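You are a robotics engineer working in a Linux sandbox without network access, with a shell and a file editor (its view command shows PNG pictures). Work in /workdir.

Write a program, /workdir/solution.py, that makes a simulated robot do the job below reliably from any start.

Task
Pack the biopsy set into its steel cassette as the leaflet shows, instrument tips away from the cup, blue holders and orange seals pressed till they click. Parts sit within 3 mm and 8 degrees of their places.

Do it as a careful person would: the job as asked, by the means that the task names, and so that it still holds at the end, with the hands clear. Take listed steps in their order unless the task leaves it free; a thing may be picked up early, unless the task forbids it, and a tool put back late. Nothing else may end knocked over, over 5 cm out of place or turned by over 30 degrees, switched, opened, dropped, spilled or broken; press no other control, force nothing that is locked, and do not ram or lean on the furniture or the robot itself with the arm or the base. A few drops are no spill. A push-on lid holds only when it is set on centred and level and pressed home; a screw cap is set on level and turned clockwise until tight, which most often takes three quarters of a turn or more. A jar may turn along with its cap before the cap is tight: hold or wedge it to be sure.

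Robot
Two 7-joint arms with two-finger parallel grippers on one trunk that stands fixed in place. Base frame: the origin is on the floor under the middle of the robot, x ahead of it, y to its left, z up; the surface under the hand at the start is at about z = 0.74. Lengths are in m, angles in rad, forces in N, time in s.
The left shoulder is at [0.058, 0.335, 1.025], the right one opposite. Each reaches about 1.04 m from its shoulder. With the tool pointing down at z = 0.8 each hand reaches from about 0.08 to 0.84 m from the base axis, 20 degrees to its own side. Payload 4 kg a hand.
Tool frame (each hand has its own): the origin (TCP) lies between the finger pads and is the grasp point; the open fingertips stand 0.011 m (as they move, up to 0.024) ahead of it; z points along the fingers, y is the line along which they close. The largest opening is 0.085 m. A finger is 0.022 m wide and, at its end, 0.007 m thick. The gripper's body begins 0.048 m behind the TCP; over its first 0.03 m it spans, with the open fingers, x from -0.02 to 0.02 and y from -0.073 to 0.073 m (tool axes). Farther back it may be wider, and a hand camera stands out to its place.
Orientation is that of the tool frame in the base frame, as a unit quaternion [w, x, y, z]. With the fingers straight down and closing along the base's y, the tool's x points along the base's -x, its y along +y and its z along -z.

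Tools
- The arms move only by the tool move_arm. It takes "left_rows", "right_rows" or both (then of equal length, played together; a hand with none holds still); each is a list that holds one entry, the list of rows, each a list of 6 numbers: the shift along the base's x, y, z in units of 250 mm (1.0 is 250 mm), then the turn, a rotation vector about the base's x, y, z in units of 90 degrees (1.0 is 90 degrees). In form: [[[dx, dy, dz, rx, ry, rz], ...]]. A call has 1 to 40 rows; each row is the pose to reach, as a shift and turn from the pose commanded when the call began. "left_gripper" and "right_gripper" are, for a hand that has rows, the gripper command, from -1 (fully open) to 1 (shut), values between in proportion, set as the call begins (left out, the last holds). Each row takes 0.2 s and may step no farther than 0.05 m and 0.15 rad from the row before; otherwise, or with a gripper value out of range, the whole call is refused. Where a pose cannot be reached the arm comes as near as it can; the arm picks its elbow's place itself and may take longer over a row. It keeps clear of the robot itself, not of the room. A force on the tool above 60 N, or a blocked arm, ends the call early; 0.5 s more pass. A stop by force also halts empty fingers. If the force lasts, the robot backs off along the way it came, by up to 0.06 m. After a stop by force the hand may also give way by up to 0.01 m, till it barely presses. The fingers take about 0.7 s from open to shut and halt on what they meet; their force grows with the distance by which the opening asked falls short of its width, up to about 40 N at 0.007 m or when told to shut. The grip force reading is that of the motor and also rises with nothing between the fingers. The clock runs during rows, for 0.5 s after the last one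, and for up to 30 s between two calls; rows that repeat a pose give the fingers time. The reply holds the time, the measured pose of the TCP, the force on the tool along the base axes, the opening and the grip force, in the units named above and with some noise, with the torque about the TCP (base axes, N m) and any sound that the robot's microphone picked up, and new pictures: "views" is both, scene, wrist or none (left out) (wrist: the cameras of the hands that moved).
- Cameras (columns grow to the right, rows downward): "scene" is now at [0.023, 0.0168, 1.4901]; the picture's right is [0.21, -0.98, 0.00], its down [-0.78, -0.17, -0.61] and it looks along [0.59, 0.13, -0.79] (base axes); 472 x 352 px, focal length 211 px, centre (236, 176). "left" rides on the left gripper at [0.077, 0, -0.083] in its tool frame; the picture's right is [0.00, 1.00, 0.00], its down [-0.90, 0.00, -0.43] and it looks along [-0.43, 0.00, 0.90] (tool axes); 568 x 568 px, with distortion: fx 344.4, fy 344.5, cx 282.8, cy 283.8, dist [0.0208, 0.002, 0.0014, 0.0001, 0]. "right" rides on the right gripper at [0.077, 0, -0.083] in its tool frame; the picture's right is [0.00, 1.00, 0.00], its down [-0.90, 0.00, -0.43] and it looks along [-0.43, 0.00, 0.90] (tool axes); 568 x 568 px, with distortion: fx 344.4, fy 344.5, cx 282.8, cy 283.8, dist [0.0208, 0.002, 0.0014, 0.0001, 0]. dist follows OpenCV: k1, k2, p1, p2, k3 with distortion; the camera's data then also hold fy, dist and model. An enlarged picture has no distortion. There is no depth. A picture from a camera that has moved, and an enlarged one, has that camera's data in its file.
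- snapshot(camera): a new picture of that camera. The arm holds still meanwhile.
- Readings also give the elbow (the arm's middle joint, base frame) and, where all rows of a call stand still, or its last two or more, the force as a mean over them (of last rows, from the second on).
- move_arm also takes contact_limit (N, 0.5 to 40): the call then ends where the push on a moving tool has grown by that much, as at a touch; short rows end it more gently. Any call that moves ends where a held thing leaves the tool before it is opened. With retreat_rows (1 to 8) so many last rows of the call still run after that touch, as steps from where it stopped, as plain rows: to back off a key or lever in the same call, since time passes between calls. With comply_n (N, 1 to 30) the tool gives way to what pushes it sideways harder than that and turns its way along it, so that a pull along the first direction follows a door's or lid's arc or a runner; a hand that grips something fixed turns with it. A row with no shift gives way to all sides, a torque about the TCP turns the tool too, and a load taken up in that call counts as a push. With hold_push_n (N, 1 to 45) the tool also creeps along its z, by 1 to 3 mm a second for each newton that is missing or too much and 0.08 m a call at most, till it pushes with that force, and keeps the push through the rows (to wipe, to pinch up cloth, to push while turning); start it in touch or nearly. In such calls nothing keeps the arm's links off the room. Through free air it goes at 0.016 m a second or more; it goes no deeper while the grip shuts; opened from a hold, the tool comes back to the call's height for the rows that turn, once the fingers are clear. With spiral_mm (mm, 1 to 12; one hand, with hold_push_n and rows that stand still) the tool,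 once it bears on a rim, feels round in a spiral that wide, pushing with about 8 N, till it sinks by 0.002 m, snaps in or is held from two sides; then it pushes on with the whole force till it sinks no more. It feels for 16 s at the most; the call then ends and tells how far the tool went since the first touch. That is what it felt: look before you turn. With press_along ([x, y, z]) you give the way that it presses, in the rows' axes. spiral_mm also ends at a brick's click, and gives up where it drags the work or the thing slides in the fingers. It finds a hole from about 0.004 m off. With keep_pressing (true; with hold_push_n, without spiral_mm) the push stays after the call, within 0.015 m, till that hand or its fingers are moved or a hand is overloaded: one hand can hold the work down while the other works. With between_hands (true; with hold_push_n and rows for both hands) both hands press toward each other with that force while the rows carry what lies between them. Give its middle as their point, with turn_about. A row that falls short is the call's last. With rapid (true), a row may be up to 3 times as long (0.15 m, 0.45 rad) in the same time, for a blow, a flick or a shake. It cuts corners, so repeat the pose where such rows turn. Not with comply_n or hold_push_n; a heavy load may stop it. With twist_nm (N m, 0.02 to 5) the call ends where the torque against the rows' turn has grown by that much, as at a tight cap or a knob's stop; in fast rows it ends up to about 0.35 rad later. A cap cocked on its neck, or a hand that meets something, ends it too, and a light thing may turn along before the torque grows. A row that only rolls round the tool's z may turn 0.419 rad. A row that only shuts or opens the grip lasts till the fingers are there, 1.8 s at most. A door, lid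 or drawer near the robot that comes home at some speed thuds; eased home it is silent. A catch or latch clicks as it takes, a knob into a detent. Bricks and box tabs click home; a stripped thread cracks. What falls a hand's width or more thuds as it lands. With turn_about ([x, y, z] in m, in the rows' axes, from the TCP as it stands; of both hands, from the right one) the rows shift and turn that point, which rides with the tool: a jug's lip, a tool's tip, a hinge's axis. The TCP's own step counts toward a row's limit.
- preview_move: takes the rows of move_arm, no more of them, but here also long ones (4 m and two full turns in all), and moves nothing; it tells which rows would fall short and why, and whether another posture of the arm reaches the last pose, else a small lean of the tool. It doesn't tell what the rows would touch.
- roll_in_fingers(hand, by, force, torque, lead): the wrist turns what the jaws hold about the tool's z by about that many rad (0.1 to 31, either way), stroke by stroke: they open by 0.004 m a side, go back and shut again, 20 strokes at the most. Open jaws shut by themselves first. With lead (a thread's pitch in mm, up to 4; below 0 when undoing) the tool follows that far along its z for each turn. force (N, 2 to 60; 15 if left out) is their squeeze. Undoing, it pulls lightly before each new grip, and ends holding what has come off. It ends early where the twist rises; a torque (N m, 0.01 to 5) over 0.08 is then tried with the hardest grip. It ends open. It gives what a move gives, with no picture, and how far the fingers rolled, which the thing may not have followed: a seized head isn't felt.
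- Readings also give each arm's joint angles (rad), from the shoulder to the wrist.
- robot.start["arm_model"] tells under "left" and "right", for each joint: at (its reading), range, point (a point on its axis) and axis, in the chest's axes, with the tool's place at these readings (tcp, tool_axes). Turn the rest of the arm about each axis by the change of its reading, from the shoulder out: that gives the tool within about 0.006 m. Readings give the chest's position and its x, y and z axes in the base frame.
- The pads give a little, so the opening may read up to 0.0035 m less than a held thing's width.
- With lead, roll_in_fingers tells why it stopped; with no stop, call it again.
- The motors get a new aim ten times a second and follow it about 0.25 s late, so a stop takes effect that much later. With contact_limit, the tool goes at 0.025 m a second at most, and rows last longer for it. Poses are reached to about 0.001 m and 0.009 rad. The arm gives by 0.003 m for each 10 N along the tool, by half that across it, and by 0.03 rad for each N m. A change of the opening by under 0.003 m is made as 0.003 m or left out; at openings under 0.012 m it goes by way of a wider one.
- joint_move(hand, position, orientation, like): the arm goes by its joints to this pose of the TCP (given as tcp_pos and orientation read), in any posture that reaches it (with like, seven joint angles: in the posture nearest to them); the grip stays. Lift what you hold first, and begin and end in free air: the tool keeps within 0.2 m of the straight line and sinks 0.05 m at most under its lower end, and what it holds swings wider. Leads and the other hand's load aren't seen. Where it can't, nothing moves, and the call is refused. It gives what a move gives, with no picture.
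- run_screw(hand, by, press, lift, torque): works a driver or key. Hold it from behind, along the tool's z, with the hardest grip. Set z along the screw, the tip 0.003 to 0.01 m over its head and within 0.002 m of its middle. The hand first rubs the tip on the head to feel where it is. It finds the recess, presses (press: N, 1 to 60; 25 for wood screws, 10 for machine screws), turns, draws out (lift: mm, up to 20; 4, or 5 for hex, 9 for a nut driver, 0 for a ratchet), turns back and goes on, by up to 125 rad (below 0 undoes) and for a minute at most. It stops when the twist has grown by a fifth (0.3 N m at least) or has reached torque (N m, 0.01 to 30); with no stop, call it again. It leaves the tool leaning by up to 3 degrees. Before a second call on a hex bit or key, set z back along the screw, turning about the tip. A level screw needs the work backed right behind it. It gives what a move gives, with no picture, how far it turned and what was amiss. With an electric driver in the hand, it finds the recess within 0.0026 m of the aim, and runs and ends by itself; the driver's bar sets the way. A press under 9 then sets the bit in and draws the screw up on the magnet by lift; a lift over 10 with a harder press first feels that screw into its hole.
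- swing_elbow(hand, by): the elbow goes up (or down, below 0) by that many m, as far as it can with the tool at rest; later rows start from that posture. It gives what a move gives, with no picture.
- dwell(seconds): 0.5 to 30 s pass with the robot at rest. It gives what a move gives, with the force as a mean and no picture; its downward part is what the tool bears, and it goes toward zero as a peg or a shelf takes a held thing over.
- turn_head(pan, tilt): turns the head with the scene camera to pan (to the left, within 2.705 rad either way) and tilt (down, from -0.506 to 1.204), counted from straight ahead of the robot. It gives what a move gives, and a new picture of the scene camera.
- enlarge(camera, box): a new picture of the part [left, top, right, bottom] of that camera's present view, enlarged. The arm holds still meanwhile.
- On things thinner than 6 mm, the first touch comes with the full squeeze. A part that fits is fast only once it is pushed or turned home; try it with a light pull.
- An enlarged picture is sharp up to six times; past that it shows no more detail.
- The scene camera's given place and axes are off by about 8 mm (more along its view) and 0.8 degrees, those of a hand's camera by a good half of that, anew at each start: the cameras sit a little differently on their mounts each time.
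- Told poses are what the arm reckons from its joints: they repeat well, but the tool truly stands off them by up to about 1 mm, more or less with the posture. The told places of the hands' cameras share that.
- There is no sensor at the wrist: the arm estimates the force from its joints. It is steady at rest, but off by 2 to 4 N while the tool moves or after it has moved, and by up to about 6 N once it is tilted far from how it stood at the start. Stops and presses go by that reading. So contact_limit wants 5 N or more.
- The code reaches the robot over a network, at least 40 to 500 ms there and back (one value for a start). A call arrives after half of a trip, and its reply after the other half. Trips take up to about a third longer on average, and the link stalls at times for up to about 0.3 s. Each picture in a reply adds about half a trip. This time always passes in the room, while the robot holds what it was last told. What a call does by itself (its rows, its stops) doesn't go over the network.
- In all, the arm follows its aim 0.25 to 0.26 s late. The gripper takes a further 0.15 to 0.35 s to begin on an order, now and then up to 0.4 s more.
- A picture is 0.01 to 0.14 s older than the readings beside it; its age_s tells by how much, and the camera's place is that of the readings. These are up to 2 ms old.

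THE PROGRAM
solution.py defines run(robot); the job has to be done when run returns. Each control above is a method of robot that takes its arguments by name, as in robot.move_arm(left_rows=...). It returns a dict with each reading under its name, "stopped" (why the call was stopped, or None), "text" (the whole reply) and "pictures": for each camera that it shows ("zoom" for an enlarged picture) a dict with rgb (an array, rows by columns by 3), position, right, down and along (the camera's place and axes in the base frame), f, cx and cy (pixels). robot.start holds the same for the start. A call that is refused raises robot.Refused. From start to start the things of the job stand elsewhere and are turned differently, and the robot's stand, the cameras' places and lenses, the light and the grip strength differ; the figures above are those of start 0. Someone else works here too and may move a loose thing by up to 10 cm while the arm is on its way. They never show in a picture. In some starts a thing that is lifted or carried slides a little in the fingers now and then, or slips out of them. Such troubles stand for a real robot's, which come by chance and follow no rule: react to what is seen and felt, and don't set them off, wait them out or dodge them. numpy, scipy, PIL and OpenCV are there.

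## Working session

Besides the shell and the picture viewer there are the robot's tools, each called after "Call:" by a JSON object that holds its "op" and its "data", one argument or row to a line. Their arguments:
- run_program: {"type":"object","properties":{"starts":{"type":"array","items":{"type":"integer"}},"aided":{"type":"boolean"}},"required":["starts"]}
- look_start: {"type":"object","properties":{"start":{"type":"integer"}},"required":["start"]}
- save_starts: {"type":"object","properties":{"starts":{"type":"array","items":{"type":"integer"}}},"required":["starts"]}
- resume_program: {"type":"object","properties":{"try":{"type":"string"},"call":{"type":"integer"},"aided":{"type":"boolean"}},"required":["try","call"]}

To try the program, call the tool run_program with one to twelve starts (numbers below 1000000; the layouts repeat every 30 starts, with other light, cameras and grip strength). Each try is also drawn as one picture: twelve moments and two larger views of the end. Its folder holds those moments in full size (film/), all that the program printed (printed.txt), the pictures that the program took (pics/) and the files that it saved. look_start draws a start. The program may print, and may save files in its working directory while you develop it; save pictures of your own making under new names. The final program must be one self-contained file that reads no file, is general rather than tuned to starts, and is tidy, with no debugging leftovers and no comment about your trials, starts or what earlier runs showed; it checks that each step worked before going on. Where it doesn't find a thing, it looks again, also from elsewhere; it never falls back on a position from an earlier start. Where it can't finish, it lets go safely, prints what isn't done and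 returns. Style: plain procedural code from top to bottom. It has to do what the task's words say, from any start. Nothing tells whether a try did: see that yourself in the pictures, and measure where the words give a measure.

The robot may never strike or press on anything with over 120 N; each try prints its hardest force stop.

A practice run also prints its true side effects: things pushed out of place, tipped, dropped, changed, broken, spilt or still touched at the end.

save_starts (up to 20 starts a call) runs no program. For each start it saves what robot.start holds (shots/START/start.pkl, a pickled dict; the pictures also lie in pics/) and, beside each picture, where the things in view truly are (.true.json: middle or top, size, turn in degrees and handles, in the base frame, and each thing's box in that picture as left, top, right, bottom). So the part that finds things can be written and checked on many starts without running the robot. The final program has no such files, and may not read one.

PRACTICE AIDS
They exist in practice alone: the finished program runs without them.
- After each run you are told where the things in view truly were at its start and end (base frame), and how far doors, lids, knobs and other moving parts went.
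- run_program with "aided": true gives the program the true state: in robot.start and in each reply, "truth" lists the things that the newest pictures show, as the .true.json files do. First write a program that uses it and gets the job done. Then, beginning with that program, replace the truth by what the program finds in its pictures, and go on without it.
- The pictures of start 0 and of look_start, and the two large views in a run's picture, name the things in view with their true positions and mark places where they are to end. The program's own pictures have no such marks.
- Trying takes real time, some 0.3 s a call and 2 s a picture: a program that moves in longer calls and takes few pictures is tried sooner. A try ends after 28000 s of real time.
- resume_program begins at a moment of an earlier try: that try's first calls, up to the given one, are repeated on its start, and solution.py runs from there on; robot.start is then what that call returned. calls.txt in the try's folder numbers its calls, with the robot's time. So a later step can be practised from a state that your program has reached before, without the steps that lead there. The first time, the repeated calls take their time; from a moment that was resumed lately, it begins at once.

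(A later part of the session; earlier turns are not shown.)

```bash
cd /workdir && cat src/e_see.py src/f_find.py
```

```text
# ---------------------------------------------------------------- finding things in pictures

# The quality of a fit is the share of a shape's edges that the pictures show.
POOR_FIT, FAIR_FIT, GOOD_FIT = 0.42, 0.48, 0.6


def hidden(points, eye, things):
    """Which points these things keep from the eye's sight."""
    covered = np.zeros(len(points), bool)
    for name, pose in things:
        local = apply(inverse(pose), points)
        sight = apply(inverse(pose), eye) - local
        for piece in SHAPES[name]["solids"]:
            normals, offsets = piece["planes"][:, :3].T, piece["planes"][:, 3]
            rate = sight @ normals + 1e-12
            crossing = -(local @ normals + offsets + 0.15 * MM) / rate
            covered |= np.where(rate > 0, crossing, 1).min(axis=1) > np.where(rate < 0, crossing, 0).max(axis=1)
    return covered


def in_sight(view, points, things):
    pixels = project(view, points)
    seen = ((pixels > 4) & (pixels < len(view["rgb"]) - 5)).all(axis=1)
    seen[seen] = ~hidden(points[seen], view["camera"][:3, 3], [*things, *fingers(view["tool"], view["width"])])
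    return seen


def outline(view, name, pose):
    """The points of a shape's outline and creases that a view shows, and the edges' directions there."""
    points, directions, n1, n2 = SHAPES[name]["edges"].transpose(1, 0, 2)
    sight = apply(inverse(pose), view["camera"][:3, 3]) - points
    faces = (n1 * sight).sum(axis=1) > 0, (n2 * sight).sum(axis=1) > 0
    shown = (faces[0] != faces[1]) | (faces[0] & ((n1 * n2).sum(axis=1) < 0.5))
    points, directions = apply(pose, points[shown]), directions[shown] @ pose[:3, :3].T
    shown = ~hidden(points, view["camera"][:3, 3], [(name, pose)])
    return points[shown], directions[shown]


def edge_offsets(view, pixels, normals, reach):
    """How far along its normal each pixel's edge lies, within `reach` pixels, and how distinct it is."""
    stride = max(reach / 6, 0.5)
    steps = np.arange(-9, 10) * stride
    image = cv2.GaussianBlur(view["rgb"], (0, 0), max(0.6, 0.7 * stride))
    along = np.c_[-normals[:, 1], normals[:, 0]] * stride
    profile = sum(cv2.remap(image, np.float32((pixels + k * along)[:, None] + steps[:, None] * normals[:, None]),
                            None, cv2.INTER_LINEAR, borderMode=cv2.BORDER_REPLICATE) for k in (-2, 0, 2)) / 3
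    slope = length(profile[:, 2:] - profile[:, :-2]) / (length(profile.mean(axis=1))[:, None] + 40)
    before, at, after = slope[:, :-2], slope[:, 1:-1], slope[:, 2:]
    peaks = np.where((at >= before) & (at > after), at, 0)
    best = (peaks / (peaks + 0.08) * np.exp(-(steps[2:-2] / stride / 7) ** 2)).argmax(axis=1)
    before, at, after, peak = (a[np.arange(len(best)), best] for a in (before, at, after, peaks))
    offsets = steps[2:-2][best] + 0.5 * stride * (after - before) / np.maximum(2 * at - before - after, 1e-6)
    return np.clip(offsets, -8 * stride, 8 * stride), peak ** 2 / (peak ** 2 + 0.03 ** 2)


def refine(views, name, pose, slack, reaches=(4, 2.5, 1.5, 1), axes=np.eye(4), screens=()):
    """Draws a shape onto the edges in the views. Returns its pose and the share of its edges found.

    slack tells how far it may be off along the axes (mm) and about them (degrees).
    """
    slack = np.array(slack) * ([MM] * 3 + [np.pi / 180] * 3)
    frame, start, total = placed_at(axes, apply(pose, SHAPES[name]["middle"])), pose, np.zeros(6)
    for reach in reaches:
        rows, missing, lever = [], 0, placed_at(axes, apply(pose, SHAPES[name]["middle"]))
        for view in views:
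            points, directions = outline(view, name, pose)
            seen = in_sight(view, points, screens)
            points, directions, missing = points[seen], directions[seen], missing + np.sum(~seen)
            if len(points) < 12:
                continue
            pixels, scale = project(view, points), pixel_size(view, frame[:3, 3]) / MM
            normals = unit(project(view, points + MM * directions) - pixels) @ [[0, 1], [-1, 0]]
            offsets, weights = edge_offsets(view, pixels, normals, reach / scale)
            slopes = [((project(view, apply(lever @ nudge(step) @ inverse(lever), points)) - pixels) * normals).sum(axis=1)
                      for step in np.eye(6) * 1e-5]
            rows.append(np.c_[np.transpose(slopes) * 1e5 * scale * slack, offsets * scale, weights,
                              np.full(len(points), max(0.25, 0.7 * scale))])
        if not rows:
            return pose, 0.0
        rows = np.vstack(rows)
        slopes, offsets, weights, fine = rows[:, :6], *rows[:, 6:].T
        step = np.zeros(6)
        for tolerance in (0.6 * reach, 0.4 * reach, 0.25 * reach, 0.2 * reach):
            trust = weights / (1 + ((offsets - slopes @ step) / tolerance) ** 2) ** 2 / tolerance ** 2 * 30 / len(rows)
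            step = np.linalg.solve(slopes.T * trust @ slopes + np.eye(6), slopes.T * trust @ offsets - total)
        total += step
        pose = frame @ nudge(total * slack) @ inverse(frame) @ start
    return pose, np.sum(weights * np.exp(-((offsets - slopes @ step) / (2 * fine)) ** 2)) / (len(rows) + 0.25 * missing)


def likeness(rgb, colour):
    """How well pixels match a colour, from 0 to 1; shade counts for little."""
    wanted = np.log(np.float32(colour) + 10)
    excess = np.log(np.maximum(rgb, 0) + 10) - wanted
    shade = excess.mean(axis=-1)
    hue = length(excess - shade[..., None]) / (0.07 + 0.3 * length(wanted - wanted.mean()))
    return np.exp(-hue ** 2 - (shade / 0.6) ** 2)


def colour_match(view, name, pose):
    """How well the coloured solid of a part agrees with the picture."""
    part = SHAPES[name]
    points = apply(pose, part["middle"] + 0.7 * (part["solids"][0]["edges"][:, 0] - part["middle"]))
    pixels = project(view, points[in_sight(view, points, [])]).round().astype(int)
    return likeness(view["rgb"][pixels[:, 1], pixels[:, 0]], part["colour"]).mean() if len(pixels) else 0.0


def ground_at(point, name=None):
    """The height at which a part rests there: on its stand, the cassette's floor, the board or the table."""
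    x, y, _ = apply(inverse(state["board"]), point) / MM
    if name in INSTRUMENTS and abs(x + 74) < 15 and abs(y - 221) < 60:
        level = 17.7
    elif name == "lid" and abs(x + 83) < 40 and abs(y) < 40:
        level = 16
    elif abs(x - 80) < 70 and abs(y) < 115:
        level = 12
    else:
        level = 8 if abs(x) < 170 and abs(y) < 290 else 0
    return state["board"][2, 3] + level * MM


def stood(name, orientation, spot):
    """The pose of a shape that stands on the ground with its middle over a spot."""
    middle, corners = (apply(orientation, SHAPES[name][key]) for key in ("middle", "corners"))
    return placed_at(orientation, [*(spot - middle)[:2], ground_at(spot, name) - corners[:, 2].min()])


def stood_in_line(view, name, orientation, pixel):
    """The same, with its middle on the ray through a pixel."""
    pose = stood(name, orientation, cast(view, pixel, state["board"][2, 3] + 15 * MM)[0])
    return stood(name, orientation, cast(view, pixel, apply(pose, SHAPES[name]["middle"])[2])[0])


def edge_field(view, plane, half, pixel):
    """The strength and direction of the edges on a plane, as two channels of the doubled angle."""
    image = np.log(cv2.GaussianBlur(rectify(view, view["rgb"], plane, half, pixel), (0, 0), 0.7) + 25)
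    slope = (cv2.Sobel(image, cv2.CV_32F, 1, 0) + 1j * cv2.Sobel(image, cv2.CV_32F, 0, 1)) / 8
    field = (slope ** 2).sum(axis=2) / ((np.abs(slope) ** 2).sum(axis=2) + 0.025 ** 2)
    return np.float32(np.dstack([field.real, field.imag]))


def scan(view, name, pixel, orientations, reach):
    """Slides a shape's outline about a pixel in each orientation. Returns scores and poses, best first."""
    level = shift(*cast(view, pixel, state["board"][2, 3] + 8 * MM)[0])
    cell = np.clip(SHAPES[name]["size"] / 110, 0.7 * MM, 2 * MM)
    radius, leeway = int((0.62 * SHAPES[name]["size"] + 16 * MM) / cell), int(reach / cell)
    field = edge_field(view, level, (radius + leeway) * cell, cell)
    results = []
    for orientation in orientations:
        points, directions = outline(view, name, stood_in_line(view, name, orientation, pixel))
        a, b = ((cast(view, project(view, p), level[2, 3]) - level[:3, 3]) / cell for p in (points, points + MM * directions))
        doubled = 2 * np.arctan2((b - a)[:, 1], (b - a)[:, 0])
        cells = np.clip(a[:, :2].round().astype(int) + radius, 0, 2 * radius)
        kernel = np.zeros((2 * radius + 1, 2 * radius + 1, 2), np.float32)
        np.add.at(kernel, (cells[:, 1], cells[:, 0]), -np.c_[np.cos(doubled), np.sin(doubled)] / len(points))
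        _, score, _, (u, v) = cv2.minMaxLoc(cv2.matchTemplate(field, kernel, cv2.TM_CCORR))
        spot = apply(level, np.array([u - leeway, v - leeway, 0]) * cell)
        results.append((score, stood_in_line(view, name, orientation, project(view, spot))))
    return sorted(results, key=lambda result: -result[0])


def coloured_spots(view, name):
    """The pixels at which a part's colour gathers in a patch of about its size."""
    middle = cast(view, [len(view["rgb"]) / 2] * 2, state["board"][2, 3] + 15 * MM)[0]
    scale = pixel_size(view, middle)
    small = cv2.resize(view["rgb"], None, fx=0.5, fy=0.5, interpolation=cv2.INTER_AREA)
    like = likeness(small, SHAPES[name]["colour"])
    sigma = np.ptp(SHAPES[name]["solids"][0]["corners"], axis=0).max() / 4 / (2 * scale)
    gathered = cv2.GaussianBlur(like, (0, 0), sigma) - cv2.GaussianBlur(like, (0, 0), 2.5 * sigma)
    peaks = (gathered >= cv2.dilate(gathered, np.ones((2 * int(1.5 * sigma) + 3,) * 2))) & (gathered > 0.025)
    pixels = (np.argwhere(peaks)[np.argsort(-gathered[peaks]), ::-1] * 2 + 0.5).reshape(-1, 2)
    spots = cast(view, pixels, middle[2])
    along = apply(inverse(state["board"]), spots)[:, 0]
    return pixels[(along > -0.215) & (along < 0.37) & in_sight(view, spots, screens())][:14 if name in ("cup", "white bush") else 6]


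def middle_of(name, pose):
    return apply(pose, SHAPES[name]["middle"])


def core(name, pose):
    """Points inside the coloured solid of a part."""
    return apply(pose, 0.8 * SHAPES[name]["solids"][0]["edges"][:, 0] + 0.2 * SHAPES[name]["middle"])


def overlap(first, second):
    return cKDTree(core(*first)).query(core(*second))[0].min() < 2.5 * MM or length(middle_of(*first) - middle_of(*second)) < 11 * MM


def possible(name, pose, solids):
    """Whether a part could be there: on the table, and inside no fixture and no packed part."""
    upper = core(name, pose)
    upper = upper[upper[:, 2] >= np.percentile(upper[:, 2], 75)]
    return (apply(inverse(state["board"]), middle_of(name, pose))[0] > -0.212 and gaps(upper, solids).min() > -0.5 * MM
            and not any(overlap((name, pose), thing) for thing in packed_things() if thing[0] == name))


def screens():
    return [thing for thing in fixtures() if thing[0] in ("walls", "leaflet")]


def fit_loose(views, name, pose):
    """Fits a part. A wrong colour counts against the fit, and so does a pose that other things mimic easily."""
    tilt = 7 if name in ("bar", "block") else 4
    pose, quality = refine(views, name, pose, (5, 5, 3, tilt, tilt, 5), screens=screens())
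    overturned = name != "bar" and pose[2, 2] < (0.5 if name == "cup" else -0.7)
    quality *= min(1, 0.4 + max(colour_match(view, name, pose) for view in views)) * (0.8 if overturned else 1)
    return {"name": name, "pose": pose, "quality": quality}


def guess_poses(view, name, any_way_up):
    """Level poses on the ground in which a part would explain a patch of its colour, the likeliest first."""
    size = SHAPES[name]["size"]
    step, guesses = int(np.clip(0.6 / size, 3, 15)), []
    for pixel in coloured_spots(view, name):
        for rest, period in RESTS[KIND[name]][:3 if any_way_up else 1 if name == "cup" else 2]:
            ranked = scan(view, name, pixel, [turn(Z, yaw) @ rest for yaw in range(0, period, step)], 0.2 * size + 6 * MM)
            turned_round = [r for r in ranked if angle_between(r[1][:3, 2], ranked[0][1][:3, 2]) > 120]
            guesses += ranked[:1] + turned_round[:1]
    return [pose for score, pose in sorted(guesses, key=lambda guess: -guess[0])
            if score > 0.2 and colour_match(view, name, pose) > 0.15]


def detect(view, name, any_way_up=False):
    """All that looks like this part in a view."""
    solids = obstacles(fixtures() + packed_things())
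    found = [fit_loose([view], name, pose) for pose in guess_poses(view, name, any_way_up) if possible(name, pose, solids)]
    return [part for part in found if part["quality"] > 0.3 and possible(name, part["pose"], solids)]


def steps_left():
    return [step for step in STEPS if not any(np.array_equal(step[1], place) for _, place in state["packed"])]


def count_loose(name):
    """How many parts of this name are not yet packed."""
    return [step[0] for step in steps_left()].count(name)


def in_cassette(part):
    x, y, _ = np.abs(apply(inverse(state["cassette"]), middle_of(part["name"], part["pose"])))
    return x < 0.08 and y < 0.145


def is_refuted(part):
    return any(name == part["name"] and length(spot - middle_of(name, part["pose"])) < 10 * MM
               and part["quality"] < quality + 0.1 for name, spot, quality in state["refuted"])


def remember(found):
    """Keeps, of the old and the new sightings, the best that agree with the set and with each other.

    The cassette is full of edges, so a sighting in it counts for less.
    """
    kept = []
    for part in sorted(found + state["loose"], key=lambda part: 0.2 * in_cassette(part) - part["quality"]):
        name = part["name"]
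        if not is_refuted(part) and [k["name"] for k in kept].count(name) < count_loose(name) and not any(
                overlap((name, part["pose"]), (k["name"], k["pose"])) for k in kept):
            kept.append(part)
    state["loose"] = kept


def forget(part):
    state["loose"] = [kept for kept in state["loose"] if kept is not part]


def refute(part):
    """Drops a sighting that proved false; only a clearly better one is believed at that spot."""
    forget(part)
    state["refuted"].append((part["name"], middle_of(part["name"], part["pose"]), min(part["quality"], GOOD_FIT)))


def take_stock(view, but=None, any_way_up=None):
    """Brings the list of loose parts up to date with a view; what it fails to show counts as doubtful."""
    for part in state["loose"]:
        if part["name"] != but and in_sight(view, core(part["name"], part["pose"]), screens()).mean() > 0.8:
            part["quality"] = max(0.2, fit_loose([view], part["name"], part["pose"])["quality"])
    remember([part for name in KIND if name != but and count_loose(name) for part in detect(view, name, name == any_way_up)])
    note("stock", "; ".join("%s %.2f %s" % (p["name"], p["quality"], np.round(middle_of(p["name"], p["pose"]) / MM).astype(int).tolist()) for p in state["loose"]))  #D


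# ---------------------------------------------------------------- looking for parts

LEAFLET_SLANT = turn(Y, -63.2)


def look_round(hand, dx=0.0, dy=0.0):
    """Pictures of the table on a hand's side."""
    spots = [apply(state["board"], np.array([x + dx, (y + dy) * SIDE[hand], 0]))
             for x, y in ((0.19, 0.13), (0.19, 0.4), (-0.11, 0.4), (-0.11, 0.13))]
    return [photo_from(hand, spot + [-0.06, 0, 0.38], spot, 0.21) for spot in spots]


def find_leaflet(views):
    """Fits the leaflet, which the hands have to keep clear of, by its outline and its printed frames."""
    def best_of(guesses):
        fits = [refine(views, "leaflet", guess, (15, 15, 0.5, 0.1, 0.1, 4), (10, 6, 4, 2.5)) for guess in guesses]
        return max(fits, key=lambda fit: fit[1])[0]

    rough = best_of(state["board"] @ shift(x * MM, y * MM) @ turn(Z, yaw) @ LEAFLET_SLANT
                    for x in range(190, 290, 10) for y in (-45, 0, 45) for yaw in range(-12, 13, 3))
    state["leaflet"] = best_of(rough @ shift(y=y * MM) for y in range(-120, 121, 8))
    note("leaflet", brief(inverse(state["board"]) @ state["leaflet"] @ inverse(LEAFLET_SLANT)))  #D


def settle(views, part):
    """Where a fitted part is nearly level on even ground, sets it down exactly and fits it there again."""
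    name, pose = part["name"], part["pose"]
    for rest, _ in RESTS[KIND[name]]:
        up, wanted = pose[2, :3], rest[2, :3] * [1, np.sign(pose[2, 1] + 1e-9), 1]
        if KIND[name] not in ("block", "bar", "lid"):
            wanted = np.r_[unit(up[:2] + 1e-9) * length(wanted[:2]), wanted[2]]
        level = stood(name, placed_at(pose, 0) @ spin(np.cross(wanted, up)), middle_of(name, pose))
        tilt, above = angle_between(up, wanted), (middle_of(name, pose) - middle_of(name, level))[2]
        if tilt < 7 and -8 * MM < above < 6 * MM:
            level, quality = refine(views, name, level, (3, 3, 0.2, 0.1, 0.1, 2), screens=screens())
            if (tilt < 2.5 and above < 1.5 * MM) or quality > 0.85 * refine(views, name, pose, [0.1] * 6, (1,), screens=screens())[1]:
                return {**part, "pose": level}
    sunk = [ground_at(corner) - corner[2] for corner in apply(pose, SHAPES[name]["corners"])]
    return {**part, "pose": shift(z=max([depth for depth in sunk if depth < 3.5 * MM] + [0])) @ pose}


def look_twice(hand, pose, spot, halves):
    """Two pictures of a spot, from points that lie diagonally across the part that stands there in a pose."""
    ahead = unit((spot - shoulder(hand)) * [1, 1, 0])
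    by_leaflet = apply(inverse(state["board"]), spot)[0] > 0.15
    eye = spot + (0.3 * Z - 0.05 * ahead if by_leaflet else 0.22 * Z - 0.02 * ahead)
    yaw = heading(max(pose[:3, :3].T, key=lambda axis: length(axis[:2])))
    across = min((turn(Z, yaw + angle)[:3, 0] for angle in (45, 135)), key=lambda way: abs(way @ ahead))
    return [photo_from(hand, eye + 0.075 * side * across, spot, half) for side, half in zip((-1, 1), halves)]


def leaned(part):
    """A part's pose, leaned in several ways about its middle."""
    middle = shift(*middle_of(part["name"], part["pose"]))
    yaw = heading(max(part["pose"][:3, :3].T[::-1], key=lambda axis: length(axis[:2])))
    return [middle @ turn(turn(Z, yaw + way)[:3, 0], angle) @ inverse(middle) @ part["pose"]
            for way in (0, 90, 180, 270) for angle in (16, 34)]


def best_apart(fits, count):
    """The best fits, without those that merely repeat a better one."""
    kept = []
    for fit in sorted(fits, key=lambda fit: -fit["quality"]):
        if all(length((fit["pose"] - k["pose"])[:3, 3]) > 6 * MM for k in kept):
            kept.append(fit)
    return kept[:count]


def fit_astray(views, name, spot, leeway, fits):
    """More fits, for a part that may lie on top of other things or lean on them; its colour leads the way."""
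    masks = [{**view, "rgb": np.dstack([np.float32(np.minimum(2 * likeness(view["rgb"], SHAPES[name]["colour"]), 1)) * 200] * 3)}
             for view in views]

    def fit(pose):
        rough = refine(views if name == "cup" else masks, name, pose, (8, 8, 8, 15, 15, 10), (7, 4, 2.5), screens=screens())[0]
        part = fit_loose(views, name, rough)
        return {**part, "quality": 0.9 * part["quality"]}

    for view in views:
        guesses = [pose for pose in guess_poses(view, name, True) if length(middle_of(name, pose) - spot) < leeway + 0.02]
        for pose in guesses[:6]:
            ray = view["camera"][:3, 3] - middle_of(name, pose)
            fits = fits + [fit(shift(*ray / ray[2] * rise * MM) @ pose) for rise in (0, 13, 28, 45)]
    for count in (5, 2):
        fits = fits + [fit(pose) for part in best_apart(fits, count) for pose in leaned(part)]
    return fits


def examine(part):
    """Looks at a part's place from two sides. Returns the part with its exact pose, or None if it is not there."""
    name, spot, leeway = part["name"], middle_of(part["name"], part["pose"]), part.get("leeway", 0.025)
    solids = obstacles(fixtures() + packed_things())

    def best_of(fits):
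        credible = [fit for fit in fits if possible(name, fit["pose"], solids) and not is_refuted(fit)]
        return max(credible, key=lambda fit: fit["quality"], default={**part, "quality": 0})

    views = look_twice(nearer_hand(spot), part["pose"], spot, np.maximum((0.13, 0.045 + leeway), 0.6 * SHAPES[name]["size"]))
    guesses = [part["pose"]] + [guess["pose"] for view in views for guess in detect(view, name, any_way_up=True)]
    guesses += [state["cassette"] @ place for wanted, place in steps_left() if wanted == name]
    fits = [fit_loose(views, name, shift(z=rise) @ guess) for guess in guesses for rise in (0, 7 * MM)
            if length(middle_of(name, guess) - spot) < leeway]
    best = best_of(fits)
    plain = best["quality"]  #D
    if best["quality"] < GOOD_FIT:
        best = best_of(fit_astray(views, name, spot, leeway, fits))
    note("examine", name, "%.2f/0 %.2f/1" % (plain, best["quality"]), brief(best["pose"]), versus(name, best["pose"]))  #D
    if best["quality"] < POOR_FIT:
        refute(part)
        take_stock(views[0])
        return None
    forget(part)
    best = settle(views, best)
    note("settled", brief(best["pose"]), versus(name, best["pose"]))  #D
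    remember([{**best, "quality": 2}])
    take_stock(views[0], but=name)
    found = state["loose"][0]
    found["quality"] = best["quality"]
    return found if length(middle_of(name, best["pose"]) - spot) < 0.04 else examine(found)


def locate(name):
    """Finds a loose part: where it was last seen, else round that place, else all over the table."""
    for offsets in ((0, 0), (0.05, -0.13), (-0.03, 0.13)):
        for attempt in range(4):
            part = max((part for part in state["loose"] if part["name"] == name), default=None,
                       key=lambda part: part["quality"] + in_cassette(part))
            found = part and examine(part)
            if found:
                return found
            if part and attempt == 0:
                spot = middle_of(name, part["pose"])
                take_stock(photo_from(nearer_hand(spot), spot + [-0.06, 0, 0.36], spot, 0.18), any_way_up=name)
        for hand in HANDS:
            for view in look_round(hand, *offsets):
                take_stock(view, any_way_up=name)
    state["refuted"] = []
    raise Trouble("it is nowhere to be seen")
```

```bash
cd /workdir && cat src/g_plan.py src/h_hand.py
```

```text
# ---------------------------------------------------------------- choosing grips

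FLAT_LEANS = (0, 8, 16, 24, 32, 40)
ROUND_LEANS = (0, 8, 16, 24, 32, 38, 52, 70, 90, 110, 128, 142)


def grip(frame, width, lean, x, z, cost=0.0, gives=False):
    """The tool in a part's frame: fingertips at (x, z) of a frame, closing along its y and leaning about it."""
    pose = frame @ shift(x * MM, 0, z * MM) @ turn(Y, -lean) @ DOWN @ shift(z=-fingertip(width * MM))
    return {"pose": pose, "width": width * MM, "cost": cost, "gives": gives}


def corner_drop(lean):
    """How far the corner of a leaning fingertip lies under its middle (mm)."""
    return 11 * abs(np.sin(np.radians(lean)))


def both_ways(leans):
    return sorted({sign * lean for lean in leans for sign in (-1, 1)})


def awkward(lean):
    """A slight lean that lifts the camera shows best where a held part is."""
    return min(((lean - 14) / 30) ** 2, 1.5)


def flat_grips(frame, width, bottom, rim, places=(0,)):
    return [grip(frame, width, lean, x, max(bottom, rim + 2 + corner_drop(lean)), awkward(lean) + x / 18)
            for x in places for lean in both_ways(FLAT_LEANS)]


def turning_grips(frame, width, radius, bottom, top, rim):
    """Grips from all round a section; the steep ones clear the seat's rim, the others the ground when it lies."""
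    grips = []
    for lean in both_ways(ROUND_LEANS):
        x = -np.sign(lean) * max(corner_drop(90 - lean) + 1.5 - radius, -4)
        if abs(lean) <= 32:
            x, z = 0, max(bottom, rim + 2 + corner_drop(lean))
        elif abs(lean) <= 52:
            z = max(bottom, 2 + corner_drop(lean))
        else:
            z = min((bottom + top) / 2, top - 2 - corner_drop(lean) if abs(lean) >= 128 else top)
        grips.append(grip(frame, width, lean, x, z, awkward(lean)))
    return grips


def round_grips(radius, bottom, top, rim):
    """The same for a round part; hard by something, it can also be taken off centre or by its two ends."""
    off_centre = [grip(UPRIGHT, 2 * radius, 0, x, top - 7, 2.5) for x in (-7, 7)]
    ends = [grip(seat(0, 0, top / 2, ON_SIDE), top, 0, x, -3.5, 1.5) for x in (-6, 0, 6)]
    return turning_grips(UPRIGHT, 2 * radius, radius, bottom, top, rim) + off_centre + ends


ACROSS = turn(Z, 90)
GRIPS = {
    "block": flat_grips(UPRIGHT, 24, 8, 6, (0, 25)) + turning_grips(ACROSS, 72, 12, 6, 15, 6),
    "bar": flat_grips(UPRIGHT, 12, 11, 7.5, (0, 30, 55)) + [
        grip(seat(x, 0, 11.5, turn(X, side)) @ turn(Z, way), width, lean, 0, corner_drop(lean) - 4.8, abs(lean) / 60,
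             gives=x > 0 and lean * (way - 90) >= 0)
        for x in (45, 0) for side, width in ((-90, 23), (90, 23), (180, 12)) for way in (0, 180) for lean in both_ways(FLAT_LEANS)],
    "instrument": [grip(LYING @ turn(Z, way), 14, lean, x, corner_drop(lean) / 2 - 3.5, awkward(lean) + abs(x) / 12)
                   for x in (0, -20, 20) for way in (0, 180) for lean in both_ways(FLAT_LEANS)],
    "bush": round_grips(6.5, 17, 29, 11),
    "vial": round_grips(8, 21, 32, 10),
    "cup": round_grips(18, 12, 28, 7),
    "seal": round_grips(9, 5.5, 17, 1.5),
    "lid": flat_grips(UPRIGHT, 14, 8, 4.5) + flat_grips(ACROSS, 60, 8, 4.5),
}
OPEN_TO_TAKE, OPEN_TO_LEAVE, DETOUR = 8 * MM, 4 * MM, 3.0
MEETINGS = [shift(0.5, 0, 0.88) @ turn(Z, yaw) @ turn(X, roll)
            for yaw in range(0, 360, 30) for roll in both_ways((30, 45, 60, 135))]


def symmetries(name):
    return np.array([turn(Z, angle) for angle in range(0, 360, 180 if KIND[name] in ("block", "bar", "lid") else 15)])


def free_places(name, solids):
    """Poses on free, even ground in which a part can be set down to be gripped anew."""
    halo = np.array([turn(Z, angle)[:3, 0] * 0.018 for angle in range(0, 360, 45)])
    offsets = sorted(itertools.product(np.arange(-2, 3) * 0.02, repeat=2), key=length)
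    places = []
    for x, y in ((-0.12, -0.21), (0.08, -0.21), (0.08, 0.21), (-0.05, -0.36), (0.05, 0.36)):
        for rest, period in RESTS[KIND[name]][:2]:
            for yaw, (dx, dy) in itertools.product(range(0, period, 45), offsets):
                if places and places[-1][0] == (x, y, period, yaw):
                    continue
                pose = stood(name, turn(Z, yaw) @ rest, apply(state["board"], np.array([x + dx, y + dy, 0])))
                points = (apply(pose, SHAPES[name]["edges"][::9, 0])[:, None] + halo).reshape(-1, 3)
                ground = [ground_at(points[i]) for i in (*points.argmin(axis=0), *points.argmax(axis=0))]
                points[:, 2] = ground[0] + 2 * MM
                if np.ptp(ground) == 0 and gaps(points, solids).min() > MM:
                    places.append(((x, y, period, yaw), pose))
    return [pose for _, pose in places]


def crowding(tool, width, solids):
    """A cost for how near the gripper comes to things; inf where it would run into one."""
    gap = gaps(apply(tool, gripper_points(width)), solids) / MM
    return np.inf if gap.min() < -1.2 else np.sum(2 * np.maximum(1 - gap / 4, 0) ** 2 + 10 * np.maximum(0.2 - gap, 0))


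def hands_clash(giver, giver_width, taker, taker_width):
    clouds = apply(giver, gripper_points(giver_width + OPEN_TO_TAKE)), apply(taker, gripper_points(taker_width + OPEN_TO_TAKE))
    return cKDTree(clouds[0]).query(clouds[1], distance_upper_bound=0.012)[0].min() < np.inf


def plan(name, goal, part=None, holder=None):
    """The cheapest way to bring a resting or held part to its goal; with no goal, to any free place.

    It may lead over free places and, for a bar, from hand to hand. Returns its stops in order, each as
    (what to do, hand, number of the grip, pose of the part).
    """
    grips, turns, solids = list(GRIPS[KIND[name]]), symmetries(name), obstacles(surroundings(but=part))
    nodes = [("seat", goal)] if goal is not None else []
    if holder:
        held = state["held"][holder]
        grips[held["grip"]] = {**grips[held["grip"]], "pose": inverse(held["pose"])}
    else:
        nodes.append(("start", part["pose"]))
        for tilt in (-12, 12) if KIND[name] in ("block", "bar") else ():
            tilted = spin(part["pose"][:3, 0] * np.radians(tilt)) @ placed_at(part["pose"], 0) @ shift(*-SHAPES[name]["middle"])
            nodes.append(("askew", shift(*middle_of(name, part["pose"]) + 4.5 * MM * Z) @ tilted))
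    nodes += [("place", pose) for pose in free_places(name, solids)] + [("meeting", pose) for pose in MEETINGS * (name == "bar")]
    roles, poses = np.array([role for role, _ in nodes]), np.array([pose for _, pose in nodes])
    gives, meeting = np.array([g["gives"] for g in grips]), roles == "meeting"

    # The tables run over node, hand, grip and symmetry.
    tools = poses[:, None, None] @ turns[None, None] @ np.array([g["pose"] for g in grips])[None, :, None]
    cost = np.stack([postures(hand, tools.reshape(-1, 4, 4))[1].reshape(tools.shape[:3]) for hand in HANDS], axis=1)
    cost += np.array([g["cost"] for g in grips])[:, None] + DETOUR * (roles == "askew")[:, None, None, None]
    for hand, number in state["doubts"]:
        cost[:, HANDS.index(hand), number] += 1
    lowest = (tools[..., 2, :3] @ SHAPES["palm"]["corners"].T).min(axis=-1) + tools[..., 2, 3]
    cost += np.where((lowest < state["board"][2, 3] + 10 * MM) | (tools[..., 2, 2] > -0.3), np.inf, 0)[:, None]
    for h, hand in enumerate(HANDS):
        cost[meeting, h] += np.where(-tools[meeting][..., 1, 2] * SIDE[hand] > 0.3, 0, np.inf)
    cost[np.ix_(meeting, [0, 1], gives, [1])] = np.inf
    cannot_put = np.where(np.isin(roles, ("start", "askew"))[:, None] | np.outer(meeting, ~gives), np.inf, 0)[:, None]
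    cannot_take = np.where((roles == "seat")[:, None] | np.outer(meeting, gives), np.inf, 0)[:, None]
    ends, checked = roles == ("place" if goal is None else "seat"), set()

    while True:
        put, take = cost.min(axis=3) + cannot_put, cost.min(axis=3) + cannot_take
        carry = np.full(put.shape[1:], np.inf)
        for _ in range(5):
            leave = (take + carry).min(axis=2)
            onward = DETOUR + np.where(meeting[:, None], leave[:, ::-1], leave.min(axis=1, keepdims=True))
            onward[ends] = 0
            carry = (put + onward[:, :, None]).min(axis=0)
        route = []
        if holder:
            h, g = HANDS.index(holder), held["grip"]
            total = carry[h, g]
        else:
            totals = np.where(np.isin(roles, ("start", "askew"))[:, None, None], take + carry, np.inf)
            n, h, g = np.unravel_index(totals.argmin(), totals.shape)
            total, route = totals.min(), [("take", n, h, g)]
        if total == np.inf:
            raise Trouble("no grip reaches it")
        while True:
            n = (put[:, h, g] + onward[:, h]).argmin()
            route.append((roles[n], n, h, g))
            if ends[n]:
                break
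            options = take[n] + carry + np.where(meeting[n] & (np.arange(2) == h), np.inf, 0)[:, None]
            h, g = np.unravel_index(options.argmin(), options.shape)
            route.append(("take", n, h, g))
        stops, settled = [], True
        for i, (action, n, h, g) in enumerate(route):
            s = cost[n, h, g].argmin()
            stops.append((action, HANDS[h], g, poses[n] @ turns[s]))
            if (n, g, s) not in checked:
                checked.add((n, g, s))
                spare = OPEN_TO_LEAVE / 2 if action == "seat" else OPEN_TO_TAKE
                cost[n, :, g, s] += crowding(tools[n, g, s], grips[g]["width"] + spare, solids)
                settled = False
            if action == "take" and meeting[n]:
                giving = grips[route[i - 1][3]]
                if hands_clash(poses[n] @ giving["pose"], giving["width"], tools[n, g, s], grips[g]["width"]):
                    cost[meeting, :, g, s], settled = np.inf, False
        if settled:
            note("plan", name, "%.2f" % total, len(checked), *["| %s %s g%d %.1f %s" % (a, hand, g, cost[r[1], r[2], g].min(), np.round(np.r_[(pose @ grips[g]["pose"])[:3, 3] / MM, np.degrees(rotvec(pose @ grips[g]["pose"] @ DOWN))]).astype(int).tolist()) for (a, hand, g, pose), r in zip(stops, route)])  #D
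            return stops


# ---------------------------------------------------------------- handling parts

def line_up(hand, target):
    """Goes to a pose and trims the aim until the readings agree with it."""
    aim = target
    for _ in range(4):
        if not move(hand, aim, rest=2):
            raise Trouble("stopped while lining up")
        miss, tilt = (target - tool_pose(hand))[:3, 3], rotvec(target @ inverse(tool_pose(hand)))
        if length(miss[:2]) < 0.35 * MM and abs(miss[2]) < 1.2 * MM and length(tilt) < 0.006:
            return
        aim = placed_at(spin(0.6 * tilt) @ aim, aim[:3, 3] + 0.6 * miss)


def advance(hand, point, way=-Z):
    """Feels its way along a direction to the level of a point. Returns how far short of it the tool stays."""
    def short():
        return (point - tool_pose(hand)[:3, 3]) @ way

    move(hand, shift(*way * short()) @ state["aim"][hand], step=3 * MM, rest=1, contact_limit=6)
    return short()


def back_off(hand, distance, way=-Z):
    """Takes the load off the arm where it stands, so that the fingers drag nothing aside, and withdraws."""
    here = tool_pose(hand)
    move(hand, here, here, shift(*-way * distance) @ here, step=0.012)
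    if distance > 0.02:
        state["aim"][hand] = tool_pose(hand)


def last_look(hand, name, pose, slack, axes=np.eye(4)):
    """Fits a part once more, as the hand that is about to take it sees it."""
    view = photo(hand, middle_of(name, pose), max(0.6 * SHAPES[name]["size"], 0.035))
    seen, quality = refine([view], name, pose, slack, axes=axes, screens=screens())
    match = colour_match(view, name, seen)
    note("last look", name, "%.2f %.2f" % (quality, match), brief(placed_at(seen @ inverse(pose), middle_of(name, seen) - middle_of(name, pose))), versus(name, seen))  #D
    if quality < 0.25 or match < 0.1:
        raise Trouble("it is no longer there")
    return seen


def close_on(hand, name, pose, number, way):
    """Brings the open fingers round a part, shuts them and notes how it lies in them."""
    chosen = GRIPS[KIND[name]][number]
    tool = pose @ chosen["pose"]
    line_up(hand, shift(*-way * 0.022) @ tool)
    short = advance(hand, tool[:3, 3], way)
    if short < 2.5 * MM:
        if short > 0.8 * MM:
            back_off(hand, 0.5 * MM, way)
        before = tool_pose(hand)
        move(hand, width=0)
        if -5 * MM < opening(hand) - chosen["width"] < 1.5 * MM:
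            off = inverse(before) @ tool
            in_hand = shift(off[0, 3], 0, off[2, 3]) @ spin(Y * rotvec(off)[1]) @ inverse(chosen["pose"])
            state["held"][hand] = {"name": name, "pose": in_hand, "grip": number, "width": chosen["width"]}
            return
        move(hand, width=chosen["width"] + OPEN_TO_TAKE)
    back_off(hand, 0.045, way)
    raise Trouble("the fingers missed it")


def pick(hand, part, pose, number):
    """Picks a resting part up; pose is the part's as the grip was planned for it."""
    name, chosen = part["name"], GRIPS[KIND[part["name"]]][number]
    park(other(hand))
    state["doubts"].append((hand, number))
    travel(hand, shift(z=0.045) @ pose @ chosen["pose"], width=chosen["width"] + OPEN_TO_TAKE)
    seen = last_look(hand, name, part["pose"], (1.5, 1.5, 0.3, 0.3, 0.3, 1.5))
    close_on(hand, name, seen @ inverse(part["pose"]) @ pose, number, -Z)
    state["doubts"].pop()
    forget(part)
    move(hand, shift(z=0.03) @ state["aim"][hand], step=0.01)


def sight_held(hand):
    """Measures how a part lies in the fingers now."""
    held = state["held"][hand]
    name = held["name"]
    view = photo(hand, middle_of(name, held_pose(hand)), max(0.6 * SHAPES[name]["size"], 0.028))
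    pose, quality = refine([view], name, view["tool"] @ held["pose"], (1, 0.5, 2, 0.7, 3, 0.7), axes=view["tool"])
    note("in hand", name, "%.2f" % quality, brief(inverse(view["tool"]) @ pose @ inverse(held["pose"])), versus(name, pose))  #D
    if quality > 0.25:
        held["pose"] = inverse(view["tool"]) @ pose


def let_go(hand, way=-Z):
    held = state["held"].pop(hand, {"width": opening(hand)})
    move(hand, width=held["width"] + OPEN_TO_LEAVE)
    if state["reply"][hand + "_grasp_force"] > 10:
        move(hand, width=opening(hand) + OPEN_TO_LEAVE)
    back_off(hand, 0.045, way)


def hand_over(giver, pose, number, taken_as):
    """Holds a part out in a pose and takes it with the other hand."""
    taker, name = other(giver), state["held"][giver]["name"]
    chosen = GRIPS[KIND[name]][number]
    park(taker)
    travel(giver, pose @ inverse(state["held"][giver]["pose"]))
    sight_held(giver)
    tool = held_pose(giver) @ inverse(pose) @ taken_as @ chosen["pose"]
    way = tool[:3, 2]
    travel(taker, shift(*-way * 0.05) @ tool, width=chosen["width"] + OPEN_TO_TAKE)
    seen = last_look(taker, name, tool @ inverse(chosen["pose"]), (1.2, 1.2, 1.2, 0.7, 0.7, 0.7))
    close_on(taker, name, seen, number, way)
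    let_go(giver, tool_pose(giver)[:3, 2])
    park(giver)


def set_down(hand, pose):
    """Sets the held part on a free place."""
    name = state["held"][hand]["name"]
    travel(hand, shift(z=0.03) @ pose @ inverse(state["held"][hand]["pose"]))
    sight_held(hand)
    tool = pose @ inverse(state["held"][hand]["pose"])
    line_up(hand, shift(z=0.022) @ tool)
    advance(hand, tool[:3, 3] - 2 * MM * Z)
    back_off(hand, 0.3 * MM)
    state["loose"].append({"name": name, "pose": held_pose(hand), "quality": 0.9})
    let_go(hand)
```

```bash
cd /workdir && cat src/i_pack.py src/z_run.py src/t_drop.py
```

```text
# ---------------------------------------------------------------- packing

# How far aside (mm), how high (mm) and how tilted (degrees) a part is seen in its seat.
SEATED, PASSABLE, STARTED = (2.2, 2.2, 5), (2.7, 2.5, 7), (5, 11, 14)


def press(hand, point, unloaded, most):
    """Pushes down toward a point, harder step by step, until a click, its level or a force (N) is reached.

    The loaded arm gives way outward, so the aim goes inward as it goes deeper.
    """
    aim, heard = state["aim"][hand], state["clicks"]
    inward, lag = unit((shoulder(hand) - point) * [1, 1, 0]), min((tool_pose(hand) - aim)[2, 3], 3 * MM)
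    for _ in range(10):
        load, miss = force(hand) - unloaded, point - tool_pose(hand)[:3, 3]
        if state["clicks"] > heard or load[2] > most or miss[2] > 0:
            break
        aim = shift(*(0.4 * miss + 0.1 * MM * load)[:2], -4 * MM) @ aim
        deeper = (tool_pose(hand) - aim)[2, 3] - lag - 1.5 * MM
        if not move(hand, shift(*0.32 * deeper * inward) @ aim, step=2.2 * MM, rest=1):
            break


def press_on_top(hand, part, goal, hardest):
    """Presses a part with the edge of the shut fingertips, which also draws its top toward its place.

    Tells by the click or by the height whether it is home.
    """
    name = part["name"]
    top = np.array([12.5 * MM * (name == "block"), 0, SHAPES[name]["corners"][:, 2].max()])
    wanted, seen = apply(goal, top), apply(part["pose"], top)
    tools = {lean: placed_at(outward(hand, wanted, lean), wanted) @ shift(11 * MM, 0, -fingertip(0)) for lean in (10, 18, 26, 34)}
    tool = tools[min(tools, key=lambda lean: strain(hand, tools[lean]) + lean / 20)]
    travel(hand, shift(*(seen - wanted)[:2], 0.025) @ tool, width=0)
    line_up(hand, shift(*(seen - wanted)[:2], 0.014) @ tool)
    unloaded, heard = force(hand), state["clicks"]

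    def is_home(allowance):
        return state["clicks"] > heard if name in CLICKING else -2.5 * MM < (tool_pose(hand) - tool)[2, 3] < allowance

    advance(hand, tool[:3, 3] - 4 * MM * Z)
    if state["clicks"] == heard:
        press(hand, tool[:3, 3] - 3 * MM * Z, unloaded, 22)
    load, lag = (force(hand) - unloaded)[2], (state["aim"][hand] - tool_pose(hand))[:3, 3]
    note("on top %.1f" % ((tool_pose(hand) - tool)[2, 3] / MM), "load %.0f" % load)  #D
    if load > 18 and not is_home(0.7 * MM):
        move(hand, shift(*lag * (hardest / load - 1)) @ state["aim"][hand], step=4 * MM, rest=3)
    home = is_home(2 * MM)
    note("PRESSED ON TOP", name, "%.1f" % ((tool_pose(hand) - tool)[2, 3] / MM), home)  #D
    back_off(hand, 0.04)
    return home


def feel_for_seat(hand, tool, depth, lowest, allowance):
    """Lowers the held part onto its seat, each time a little farther aside, till it sinks in. Returns that spot."""
    line_up(hand, shift(z=depth + 3 * MM) @ tool)
    above, heard = state["aim"][hand], state["clicks"]
    for hop in range(22):
        aside = shift(*turn(Z, 137.5 * hop)[:3, 1] * 0.42 * MM * np.sqrt(max(hop - 1, 0)))
        lift = [aside @ above] * 3 * (hop > 0)
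        move(hand, *lift, shift(z=lowest - depth - 3 * MM) @ aside @ above, step=3 * MM, rest=1)
        miss, tilt = (aside @ tool - tool_pose(hand))[:3, 3], rotvec(tool @ inverse(tool_pose(hand)))
        note("    hop", hop, np.round((tool_pose(hand) - tool)[:3, 3] / MM, 1).tolist(), np.round(np.degrees(-tilt), 1).tolist())  #D
        if state["clicks"] > heard or -miss[2] < allowance:
            note("HOPS", hop)  #D
            return (aside @ tool)[:2, 3]
        above = placed_at(spin(0.5 * tilt * Z) @ above, above[:3, 3] + 0.6 * miss * [1, 1, 0])
    back_off(hand, depth + 0.02)
    raise Trouble("it does not go in")


def insert(hand, seat_in_cassette):
    """Puts the held part into its seat, presses it in if it is a push fit, and lets go."""
    held = state["held"][hand]
    name, heard = held["name"], state["clicks"]
    depth, lowest, allowance = np.multiply(ENTRY[KIND[name]], MM)
    travel(hand, shift(z=depth + 0.012) @ state["cassette"] @ seat_in_cassette @ inverse(held["pose"]))
    sight_held(hand)
    sight_cassette(photo(hand, (state["cassette"] @ seat_in_cassette)[:3, 3], 0.1))
    tool, unloaded = state["cassette"] @ seat_in_cassette @ inverse(held["pose"]), force(hand)
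    spot = feel_for_seat(hand, tool, depth, lowest, allowance)
    if name in PUSH_FITS and state["clicks"] == heard:
        press(hand, np.r_[tool_pose(hand)[:2, 3], tool[2, 3] - 4 * MM * (name in CLICKING)], unloaded, 26)
    note("INSERTED", name, "%.1f" % ((tool_pose(hand) - tool)[2, 3] / MM), "clicks", state["clicks"] - heard)  #D
    if name in BUSHES:
        line_up(hand, placed_at(tool, [*spot, tool_pose(hand)[2, 3]]))
    else:
        back_off(hand, 0.5 * MM)
    let_go(hand)


def in_place(part, goal, limits):
    off = (middle_of(part["name"], part["pose"]) - middle_of(part["name"], goal)) / MM
    errors = length(off[:2]), off[2], angle_between(part["pose"][:3, 2], goal[:3, 2])
    return part["quality"] > FAIR_FIT and np.less(errors, limits).all()


def view_cassette(hand, spot, half):
    """Two pictures of a spot in the cassette, with their cameras placed by the holes in its floor."""
    views, seen_as = look_twice(hand, state["cassette"], spot, (half, half)), []
    for view in views:
        sight_cassette(view)
        seen_as.append(state["cassette"])
    views[0]["camera"] = seen_as[1] @ inverse(seen_as[0]) @ views[0]["camera"]
    return views


def fit_seated(views, name, goal):
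    """Fits a part in its seat, where it may stand proud and, as a push fit, askew."""
    covers = screens() + [thing for thing in packed_things() if thing[0] != name]
    leans = [UPRIGHT] + [turn(axis, 7) for axis in (X, Y, -X, -Y) if name in PUSH_FITS]
    fits = [refine(views, name, shift(z=rise * MM) @ goal @ lean, [3] * 6, screens=covers) for rise in (0, 4, 8) for lean in leans]
    pose, quality = max(fits, key=lambda fit: fit[1] - 0.02 * (fit[0] - goal)[2, 3] / MM)
    quality *= min(1, 0.65 + max(colour_match(view, name, pose) for view in views))
    note("CHECK", name, "%.2f" % quality, brief(placed_at(pose @ inverse(goal), middle_of(name, pose) - middle_of(name, goal))), versus(name, pose))  #D
    return {"name": name, "pose": pose, "quality": quality}


def make_sure(hand, name, seat_in_cassette):
    """Looks at a part that went in without a click; a push fit is pressed from above till it is home and straight."""
    home = name not in PUSH_FITS
    for hardest in (48, 52, 55, None):
        spot = middle_of(name, state["cassette"] @ seat_in_cassette)
        views = view_cassette(hand, spot, max(0.07, 0.6 * SHAPES[name]["size"]))
        goal = state["cassette"] @ seat_in_cassette
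        part = fit_seated(views, name, goal)
        if (home and in_place(part, goal, SEATED)) or (not hardest and name in BUSHES and in_place(part, goal, PASSABLE)):
            return
        if not (hardest and name in PUSH_FITS and in_place(part, goal, STARTED)):
            break
        home = press_on_top(hand, part, goal, hardest)
        if home and name in CLICKING:
            return
    state["loose"].append({**part, "quality": 1})
    raise Trouble("it is not in its place")


def follow(stops, name, part, seat_in_cassette):
    """Carries a plan out as far as the first place where the part is let go; tells whether that is its seat."""
    for i, (action, hand, number, pose) in enumerate(stops):
        if action == "take" and i == 0:
            pick(hand, part, pose, number)
        elif action == "meeting":
            hand_over(hand, pose, *stops[i + 1][2:])
        elif action == "place":
            set_down(hand, pose)
            return False
        elif action == "seat":
            heard = state["clicks"]
            insert(hand, inverse(state["cassette"]) @ pose)
            if name not in CLICKING or state["clicks"] <= heard:
                make_sure(hand, name, seat_in_cassette)
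            return True


def pack(name, seat_in_cassette):
    """Does one step of the leaflet. After a mishap it sets the part down, finds it again and starts afresh.

    A bush that sticks in its hole is only pressed again: a pull would lift the cassette.
    """
    state["doubts"], mishap, regrip = [], "it was only moved about", False
    for _ in range(12):
        holder, part = next(iter(state["held"]), None), None
        regrip = holder and not regrip
        try:
            part = None if holder else locate(name)
            goal = state["cassette"] @ seat_in_cassette
            if part and name not in CLICKING and in_place(part, goal, STARTED if name in BUSHES else SEATED):
                forget(part)
                if name in BUSHES:
                    make_sure(nearer_hand(goal[:3, 3]), name, seat_in_cassette)
                return
            if follow(plan(name, None if regrip else goal, part, holder), name, part, seat_in_cassette):
                return
        except (Trouble, state["robot"].Refused) as trouble:
            mishap = trouble
            if any(part is loose for loose in state["loose"]) and part["quality"] < GOOD_FIT:
                refute(part)
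            note("TROUBLE", name, trouble)  #D
            state["troubles"] = state.get("troubles", 0) + 1  #D
            if state["troubles"] > 9: break  #D
    raise Trouble("%s: %s" % (name, mishap))


def review_packed():
    """Before the lid goes on: a part that lay loosely in its seat and is no longer there is to be packed anew."""
    centre = state["cassette"][:3, 3]
    views = view_cassette(nearer_hand(centre), centre, 0.13)
    for name, goal in packed_things():
        if name not in PUSH_FITS:
            part = fit_seated(views, name, goal)
            if not in_place(part, goal, PASSABLE):
                state["packed"] = [thing for thing in state["packed"] if thing[0] != name]
                state["loose"].append({**part, "quality": 1})


# ---------------------------------------------------------------- the job

def get_ready():
    """Calibrates both hand cameras on the cassette and takes stock of the table."""
    state["aim"] = {hand: tool_pose(hand) for hand in HANDS}
    state["mount"] = {hand: inverse(tool_pose(hand)) @ told_camera(state["lens"][hand]) for hand in HANDS}
    state["skew"] = {hand: np.eye(4) for hand in HANDS}
    state["balance"] = {hand: np.ones(3, np.float32) for hand in HANDS}
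    state["cassette"] = find_cassette("left")
    views = []
    for hand in HANDS:
        state["board"] = state["cassette"] @ shift(-0.08, 0, -FLOOR_HEIGHT)
        state["leaflet"] = state["board"] @ shift(0.185) @ LEAFLET_SLANT @ np.diag([1, 1.3, 1, 1])
        park(other(hand))
        calibrate(hand)
        state["board"] = state["cassette"] @ shift(-0.08, 0, -FLOOR_HEIGHT)
        views += look_round(hand)
    state["board"] = refine(views, "board", state["board"], (2, 2, 0.3, 0.01, 0.01, 1), screens=screens())[0]
    note("board", brief(state["board"]))  #D
    find_leaflet(views[::4])
    remember([part for view in views for name in KIND for part in detect(view, name)])
    note("stock", "; ".join("%s %.2f %s" % (p["name"], p["quality"], np.round(middle_of(p["name"], p["pose"]) / MM).astype(int).tolist()) for p in state["loose"]))  #D


def stand_down(hand):
    """Sets down what a hand still holds and takes the hand out of the way."""
    if hand in state["held"]:
        try:
            stops = plan(state["held"][hand]["name"], None, holder=hand)
            if len(stops) > 1:
                raise Trouble("no free place in reach")
            set_down(hand, stops[0][3])
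        except Trouble:
            advance(hand, tool_pose(hand)[:3, 3] * [1, 1, 0] + TABLE_HEIGHT * Z)
            let_go(hand)
    park(hand)


def run(robot):
    state.update(robot=robot, reply=robot.start, lens=robot.start["pictures"], clicks=0,
                 held={}, loose=[], packed=[], refuted=[], doubts=[])
    try:
        get_ready()
        reviews = 0
        while steps_left():
            if steps_left()[0][0] == "lid" and reviews < 1:
                note("STEP review")  #D
                review_packed()
                reviews += 1
            name, seat_in_cassette = steps_left()[0]
            note("STEP", name)  #D
            pack(name, seat_in_cassette)
            state["packed"].append((name, seat_in_cassette))
    except (Trouble, robot.Refused) as trouble:
        print("Stopped,", trouble)
    for hand in HANDS:
        try:
            stand_down(hand)
        except (Trouble, robot.Refused) as trouble:
            print("The", hand, "hand is not parked:", trouble)
    print("Not done: " + ", ".join(step[0] for step in steps_left()) if steps_left() else "The set is packed and sealed.")
# ---------------------------------------------------------------- dev harness: drops parts on purpose

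def get_ready():
    """Calibrates both hand cameras on the cassette and takes stock of the table."""
    state["aim"] = {hand: tool_pose(hand) for hand in HANDS}
    state["mount"] = {hand: inverse(tool_pose(hand)) @ told_camera(state["lens"][hand]) for hand in HANDS}
    state["skew"] = {hand: np.eye(4) for hand in HANDS}
    state["balance"] = {hand: np.ones(3, np.float32) for hand in HANDS}
    state["cassette"] = find_cassette("left")
    views = []
    for hand in HANDS:
        state["board"] = state["cassette"] @ shift(-0.08, 0, -FLOOR_HEIGHT)
        state["leaflet"] = state["board"] @ shift(0.185) @ LEAFLET_SLANT @ np.diag([1, 1.3, 1, 1])
        park(other(hand))
        calibrate(hand)
        state["board"] = state["cassette"] @ shift(-0.08, 0, -FLOOR_HEIGHT)
        views += look_round(hand)
    state["board"] = refine(views, "board", state["board"], (2, 2, 0.3, 0.01, 0.01, 1), screens=screens())[0]
    note("board", brief(state["board"]))  #D
    find_leaflet(views[::4])
    remember([part for view in views for name in KIND for part in detect(view, name)])
    note("stock", "; ".join("%s %.2f %s" % (p["name"], p["quality"], np.round(middle_of(p["name"], p["pose"]) / MM).astype(int).tolist()) for p in state["loose"]))  #D


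def stand_down(hand):
    """Sets down what a hand still holds and takes the hand out of the way."""
    if hand in state["held"]:
        try:
            stops = plan(state["held"][hand]["name"], None, holder=hand)
            if len(stops) > 1:
                raise Trouble("no free place in reach")
            set_down(hand, stops[0][3])
        except Trouble:
            advance(hand, tool_pose(hand)[:3, 3] * [1, 1, 0] + TABLE_HEIGHT * Z)
            let_go(hand)
    park(hand)


real_travel = travel
def travel(hand, target, width=None):
    todo = state.get("inject")
    if todo is not None and hand in state["held"] and len(state["held"]) == 1:
        state["inject"] = None
        if todo == "slide":
            d = shift(z=-state["rng"].uniform(3, 10) * MM)
            state["held"][hand]["pose"] = d @ state["held"][hand]["pose"]
            note("INJECT slide", brief(d))
            return real_travel(hand, target, width)
        way = safe_way(hand, target, 0)
        k = min(todo, len(way) - 1)
        move(hand, *way[:k + 1])
        note("INJECT drop", k, len(way), brief(held_pose(hand)))
        held = state["held"].pop(hand)
        move(hand, *(way[k + 1:k + 4] or way[-1:]), width=held["width"] + 0.012)
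        state["held"][hand] = held
        move(hand, width=0)
    return real_travel(hand, target, width)


def run(robot):
    state.update(robot=robot, reply=robot.start, lens=robot.start["pictures"], clicks=0,
                 held={}, loose=[], packed=[], refuted=[], doubts=[])
    rng = state["rng"] = np.random.default_rng(int(robot.start["pictures"]["left"]["rgb"].sum()))
    get_ready()
    reviews, failed = 0, []
    while steps_left():
        if steps_left()[0][0] == "lid" and reviews < 1:
            note("STEP review"); review_packed(); reviews += 1
        name, seat_in_cassette = steps_left()[0]
        note("STEP", name)
        u = rng.uniform() + (len(state["packed"]) < 2)
        state["inject"], state["troubles"] = (int(rng.integers(0, 8)) if u < P_DROP else "slide" if u < P_DROP + P_SLIDE else None), 4
        try:
            pack(name, seat_in_cassette)
        except Trouble as trouble:
            note("FAILED", trouble); failed.append(name)
            for hand in HANDS:
                stand_down(hand)
            if name in ("block", "bar", "lid") or len(failed) > 2: break
        state["packed"].append((name, seat_in_cassette))
    for hand in HANDS:
        stand_down(hand)
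    print("failed:", failed)
P_DROP, P_SLIDE = 0.4, 0.1
```

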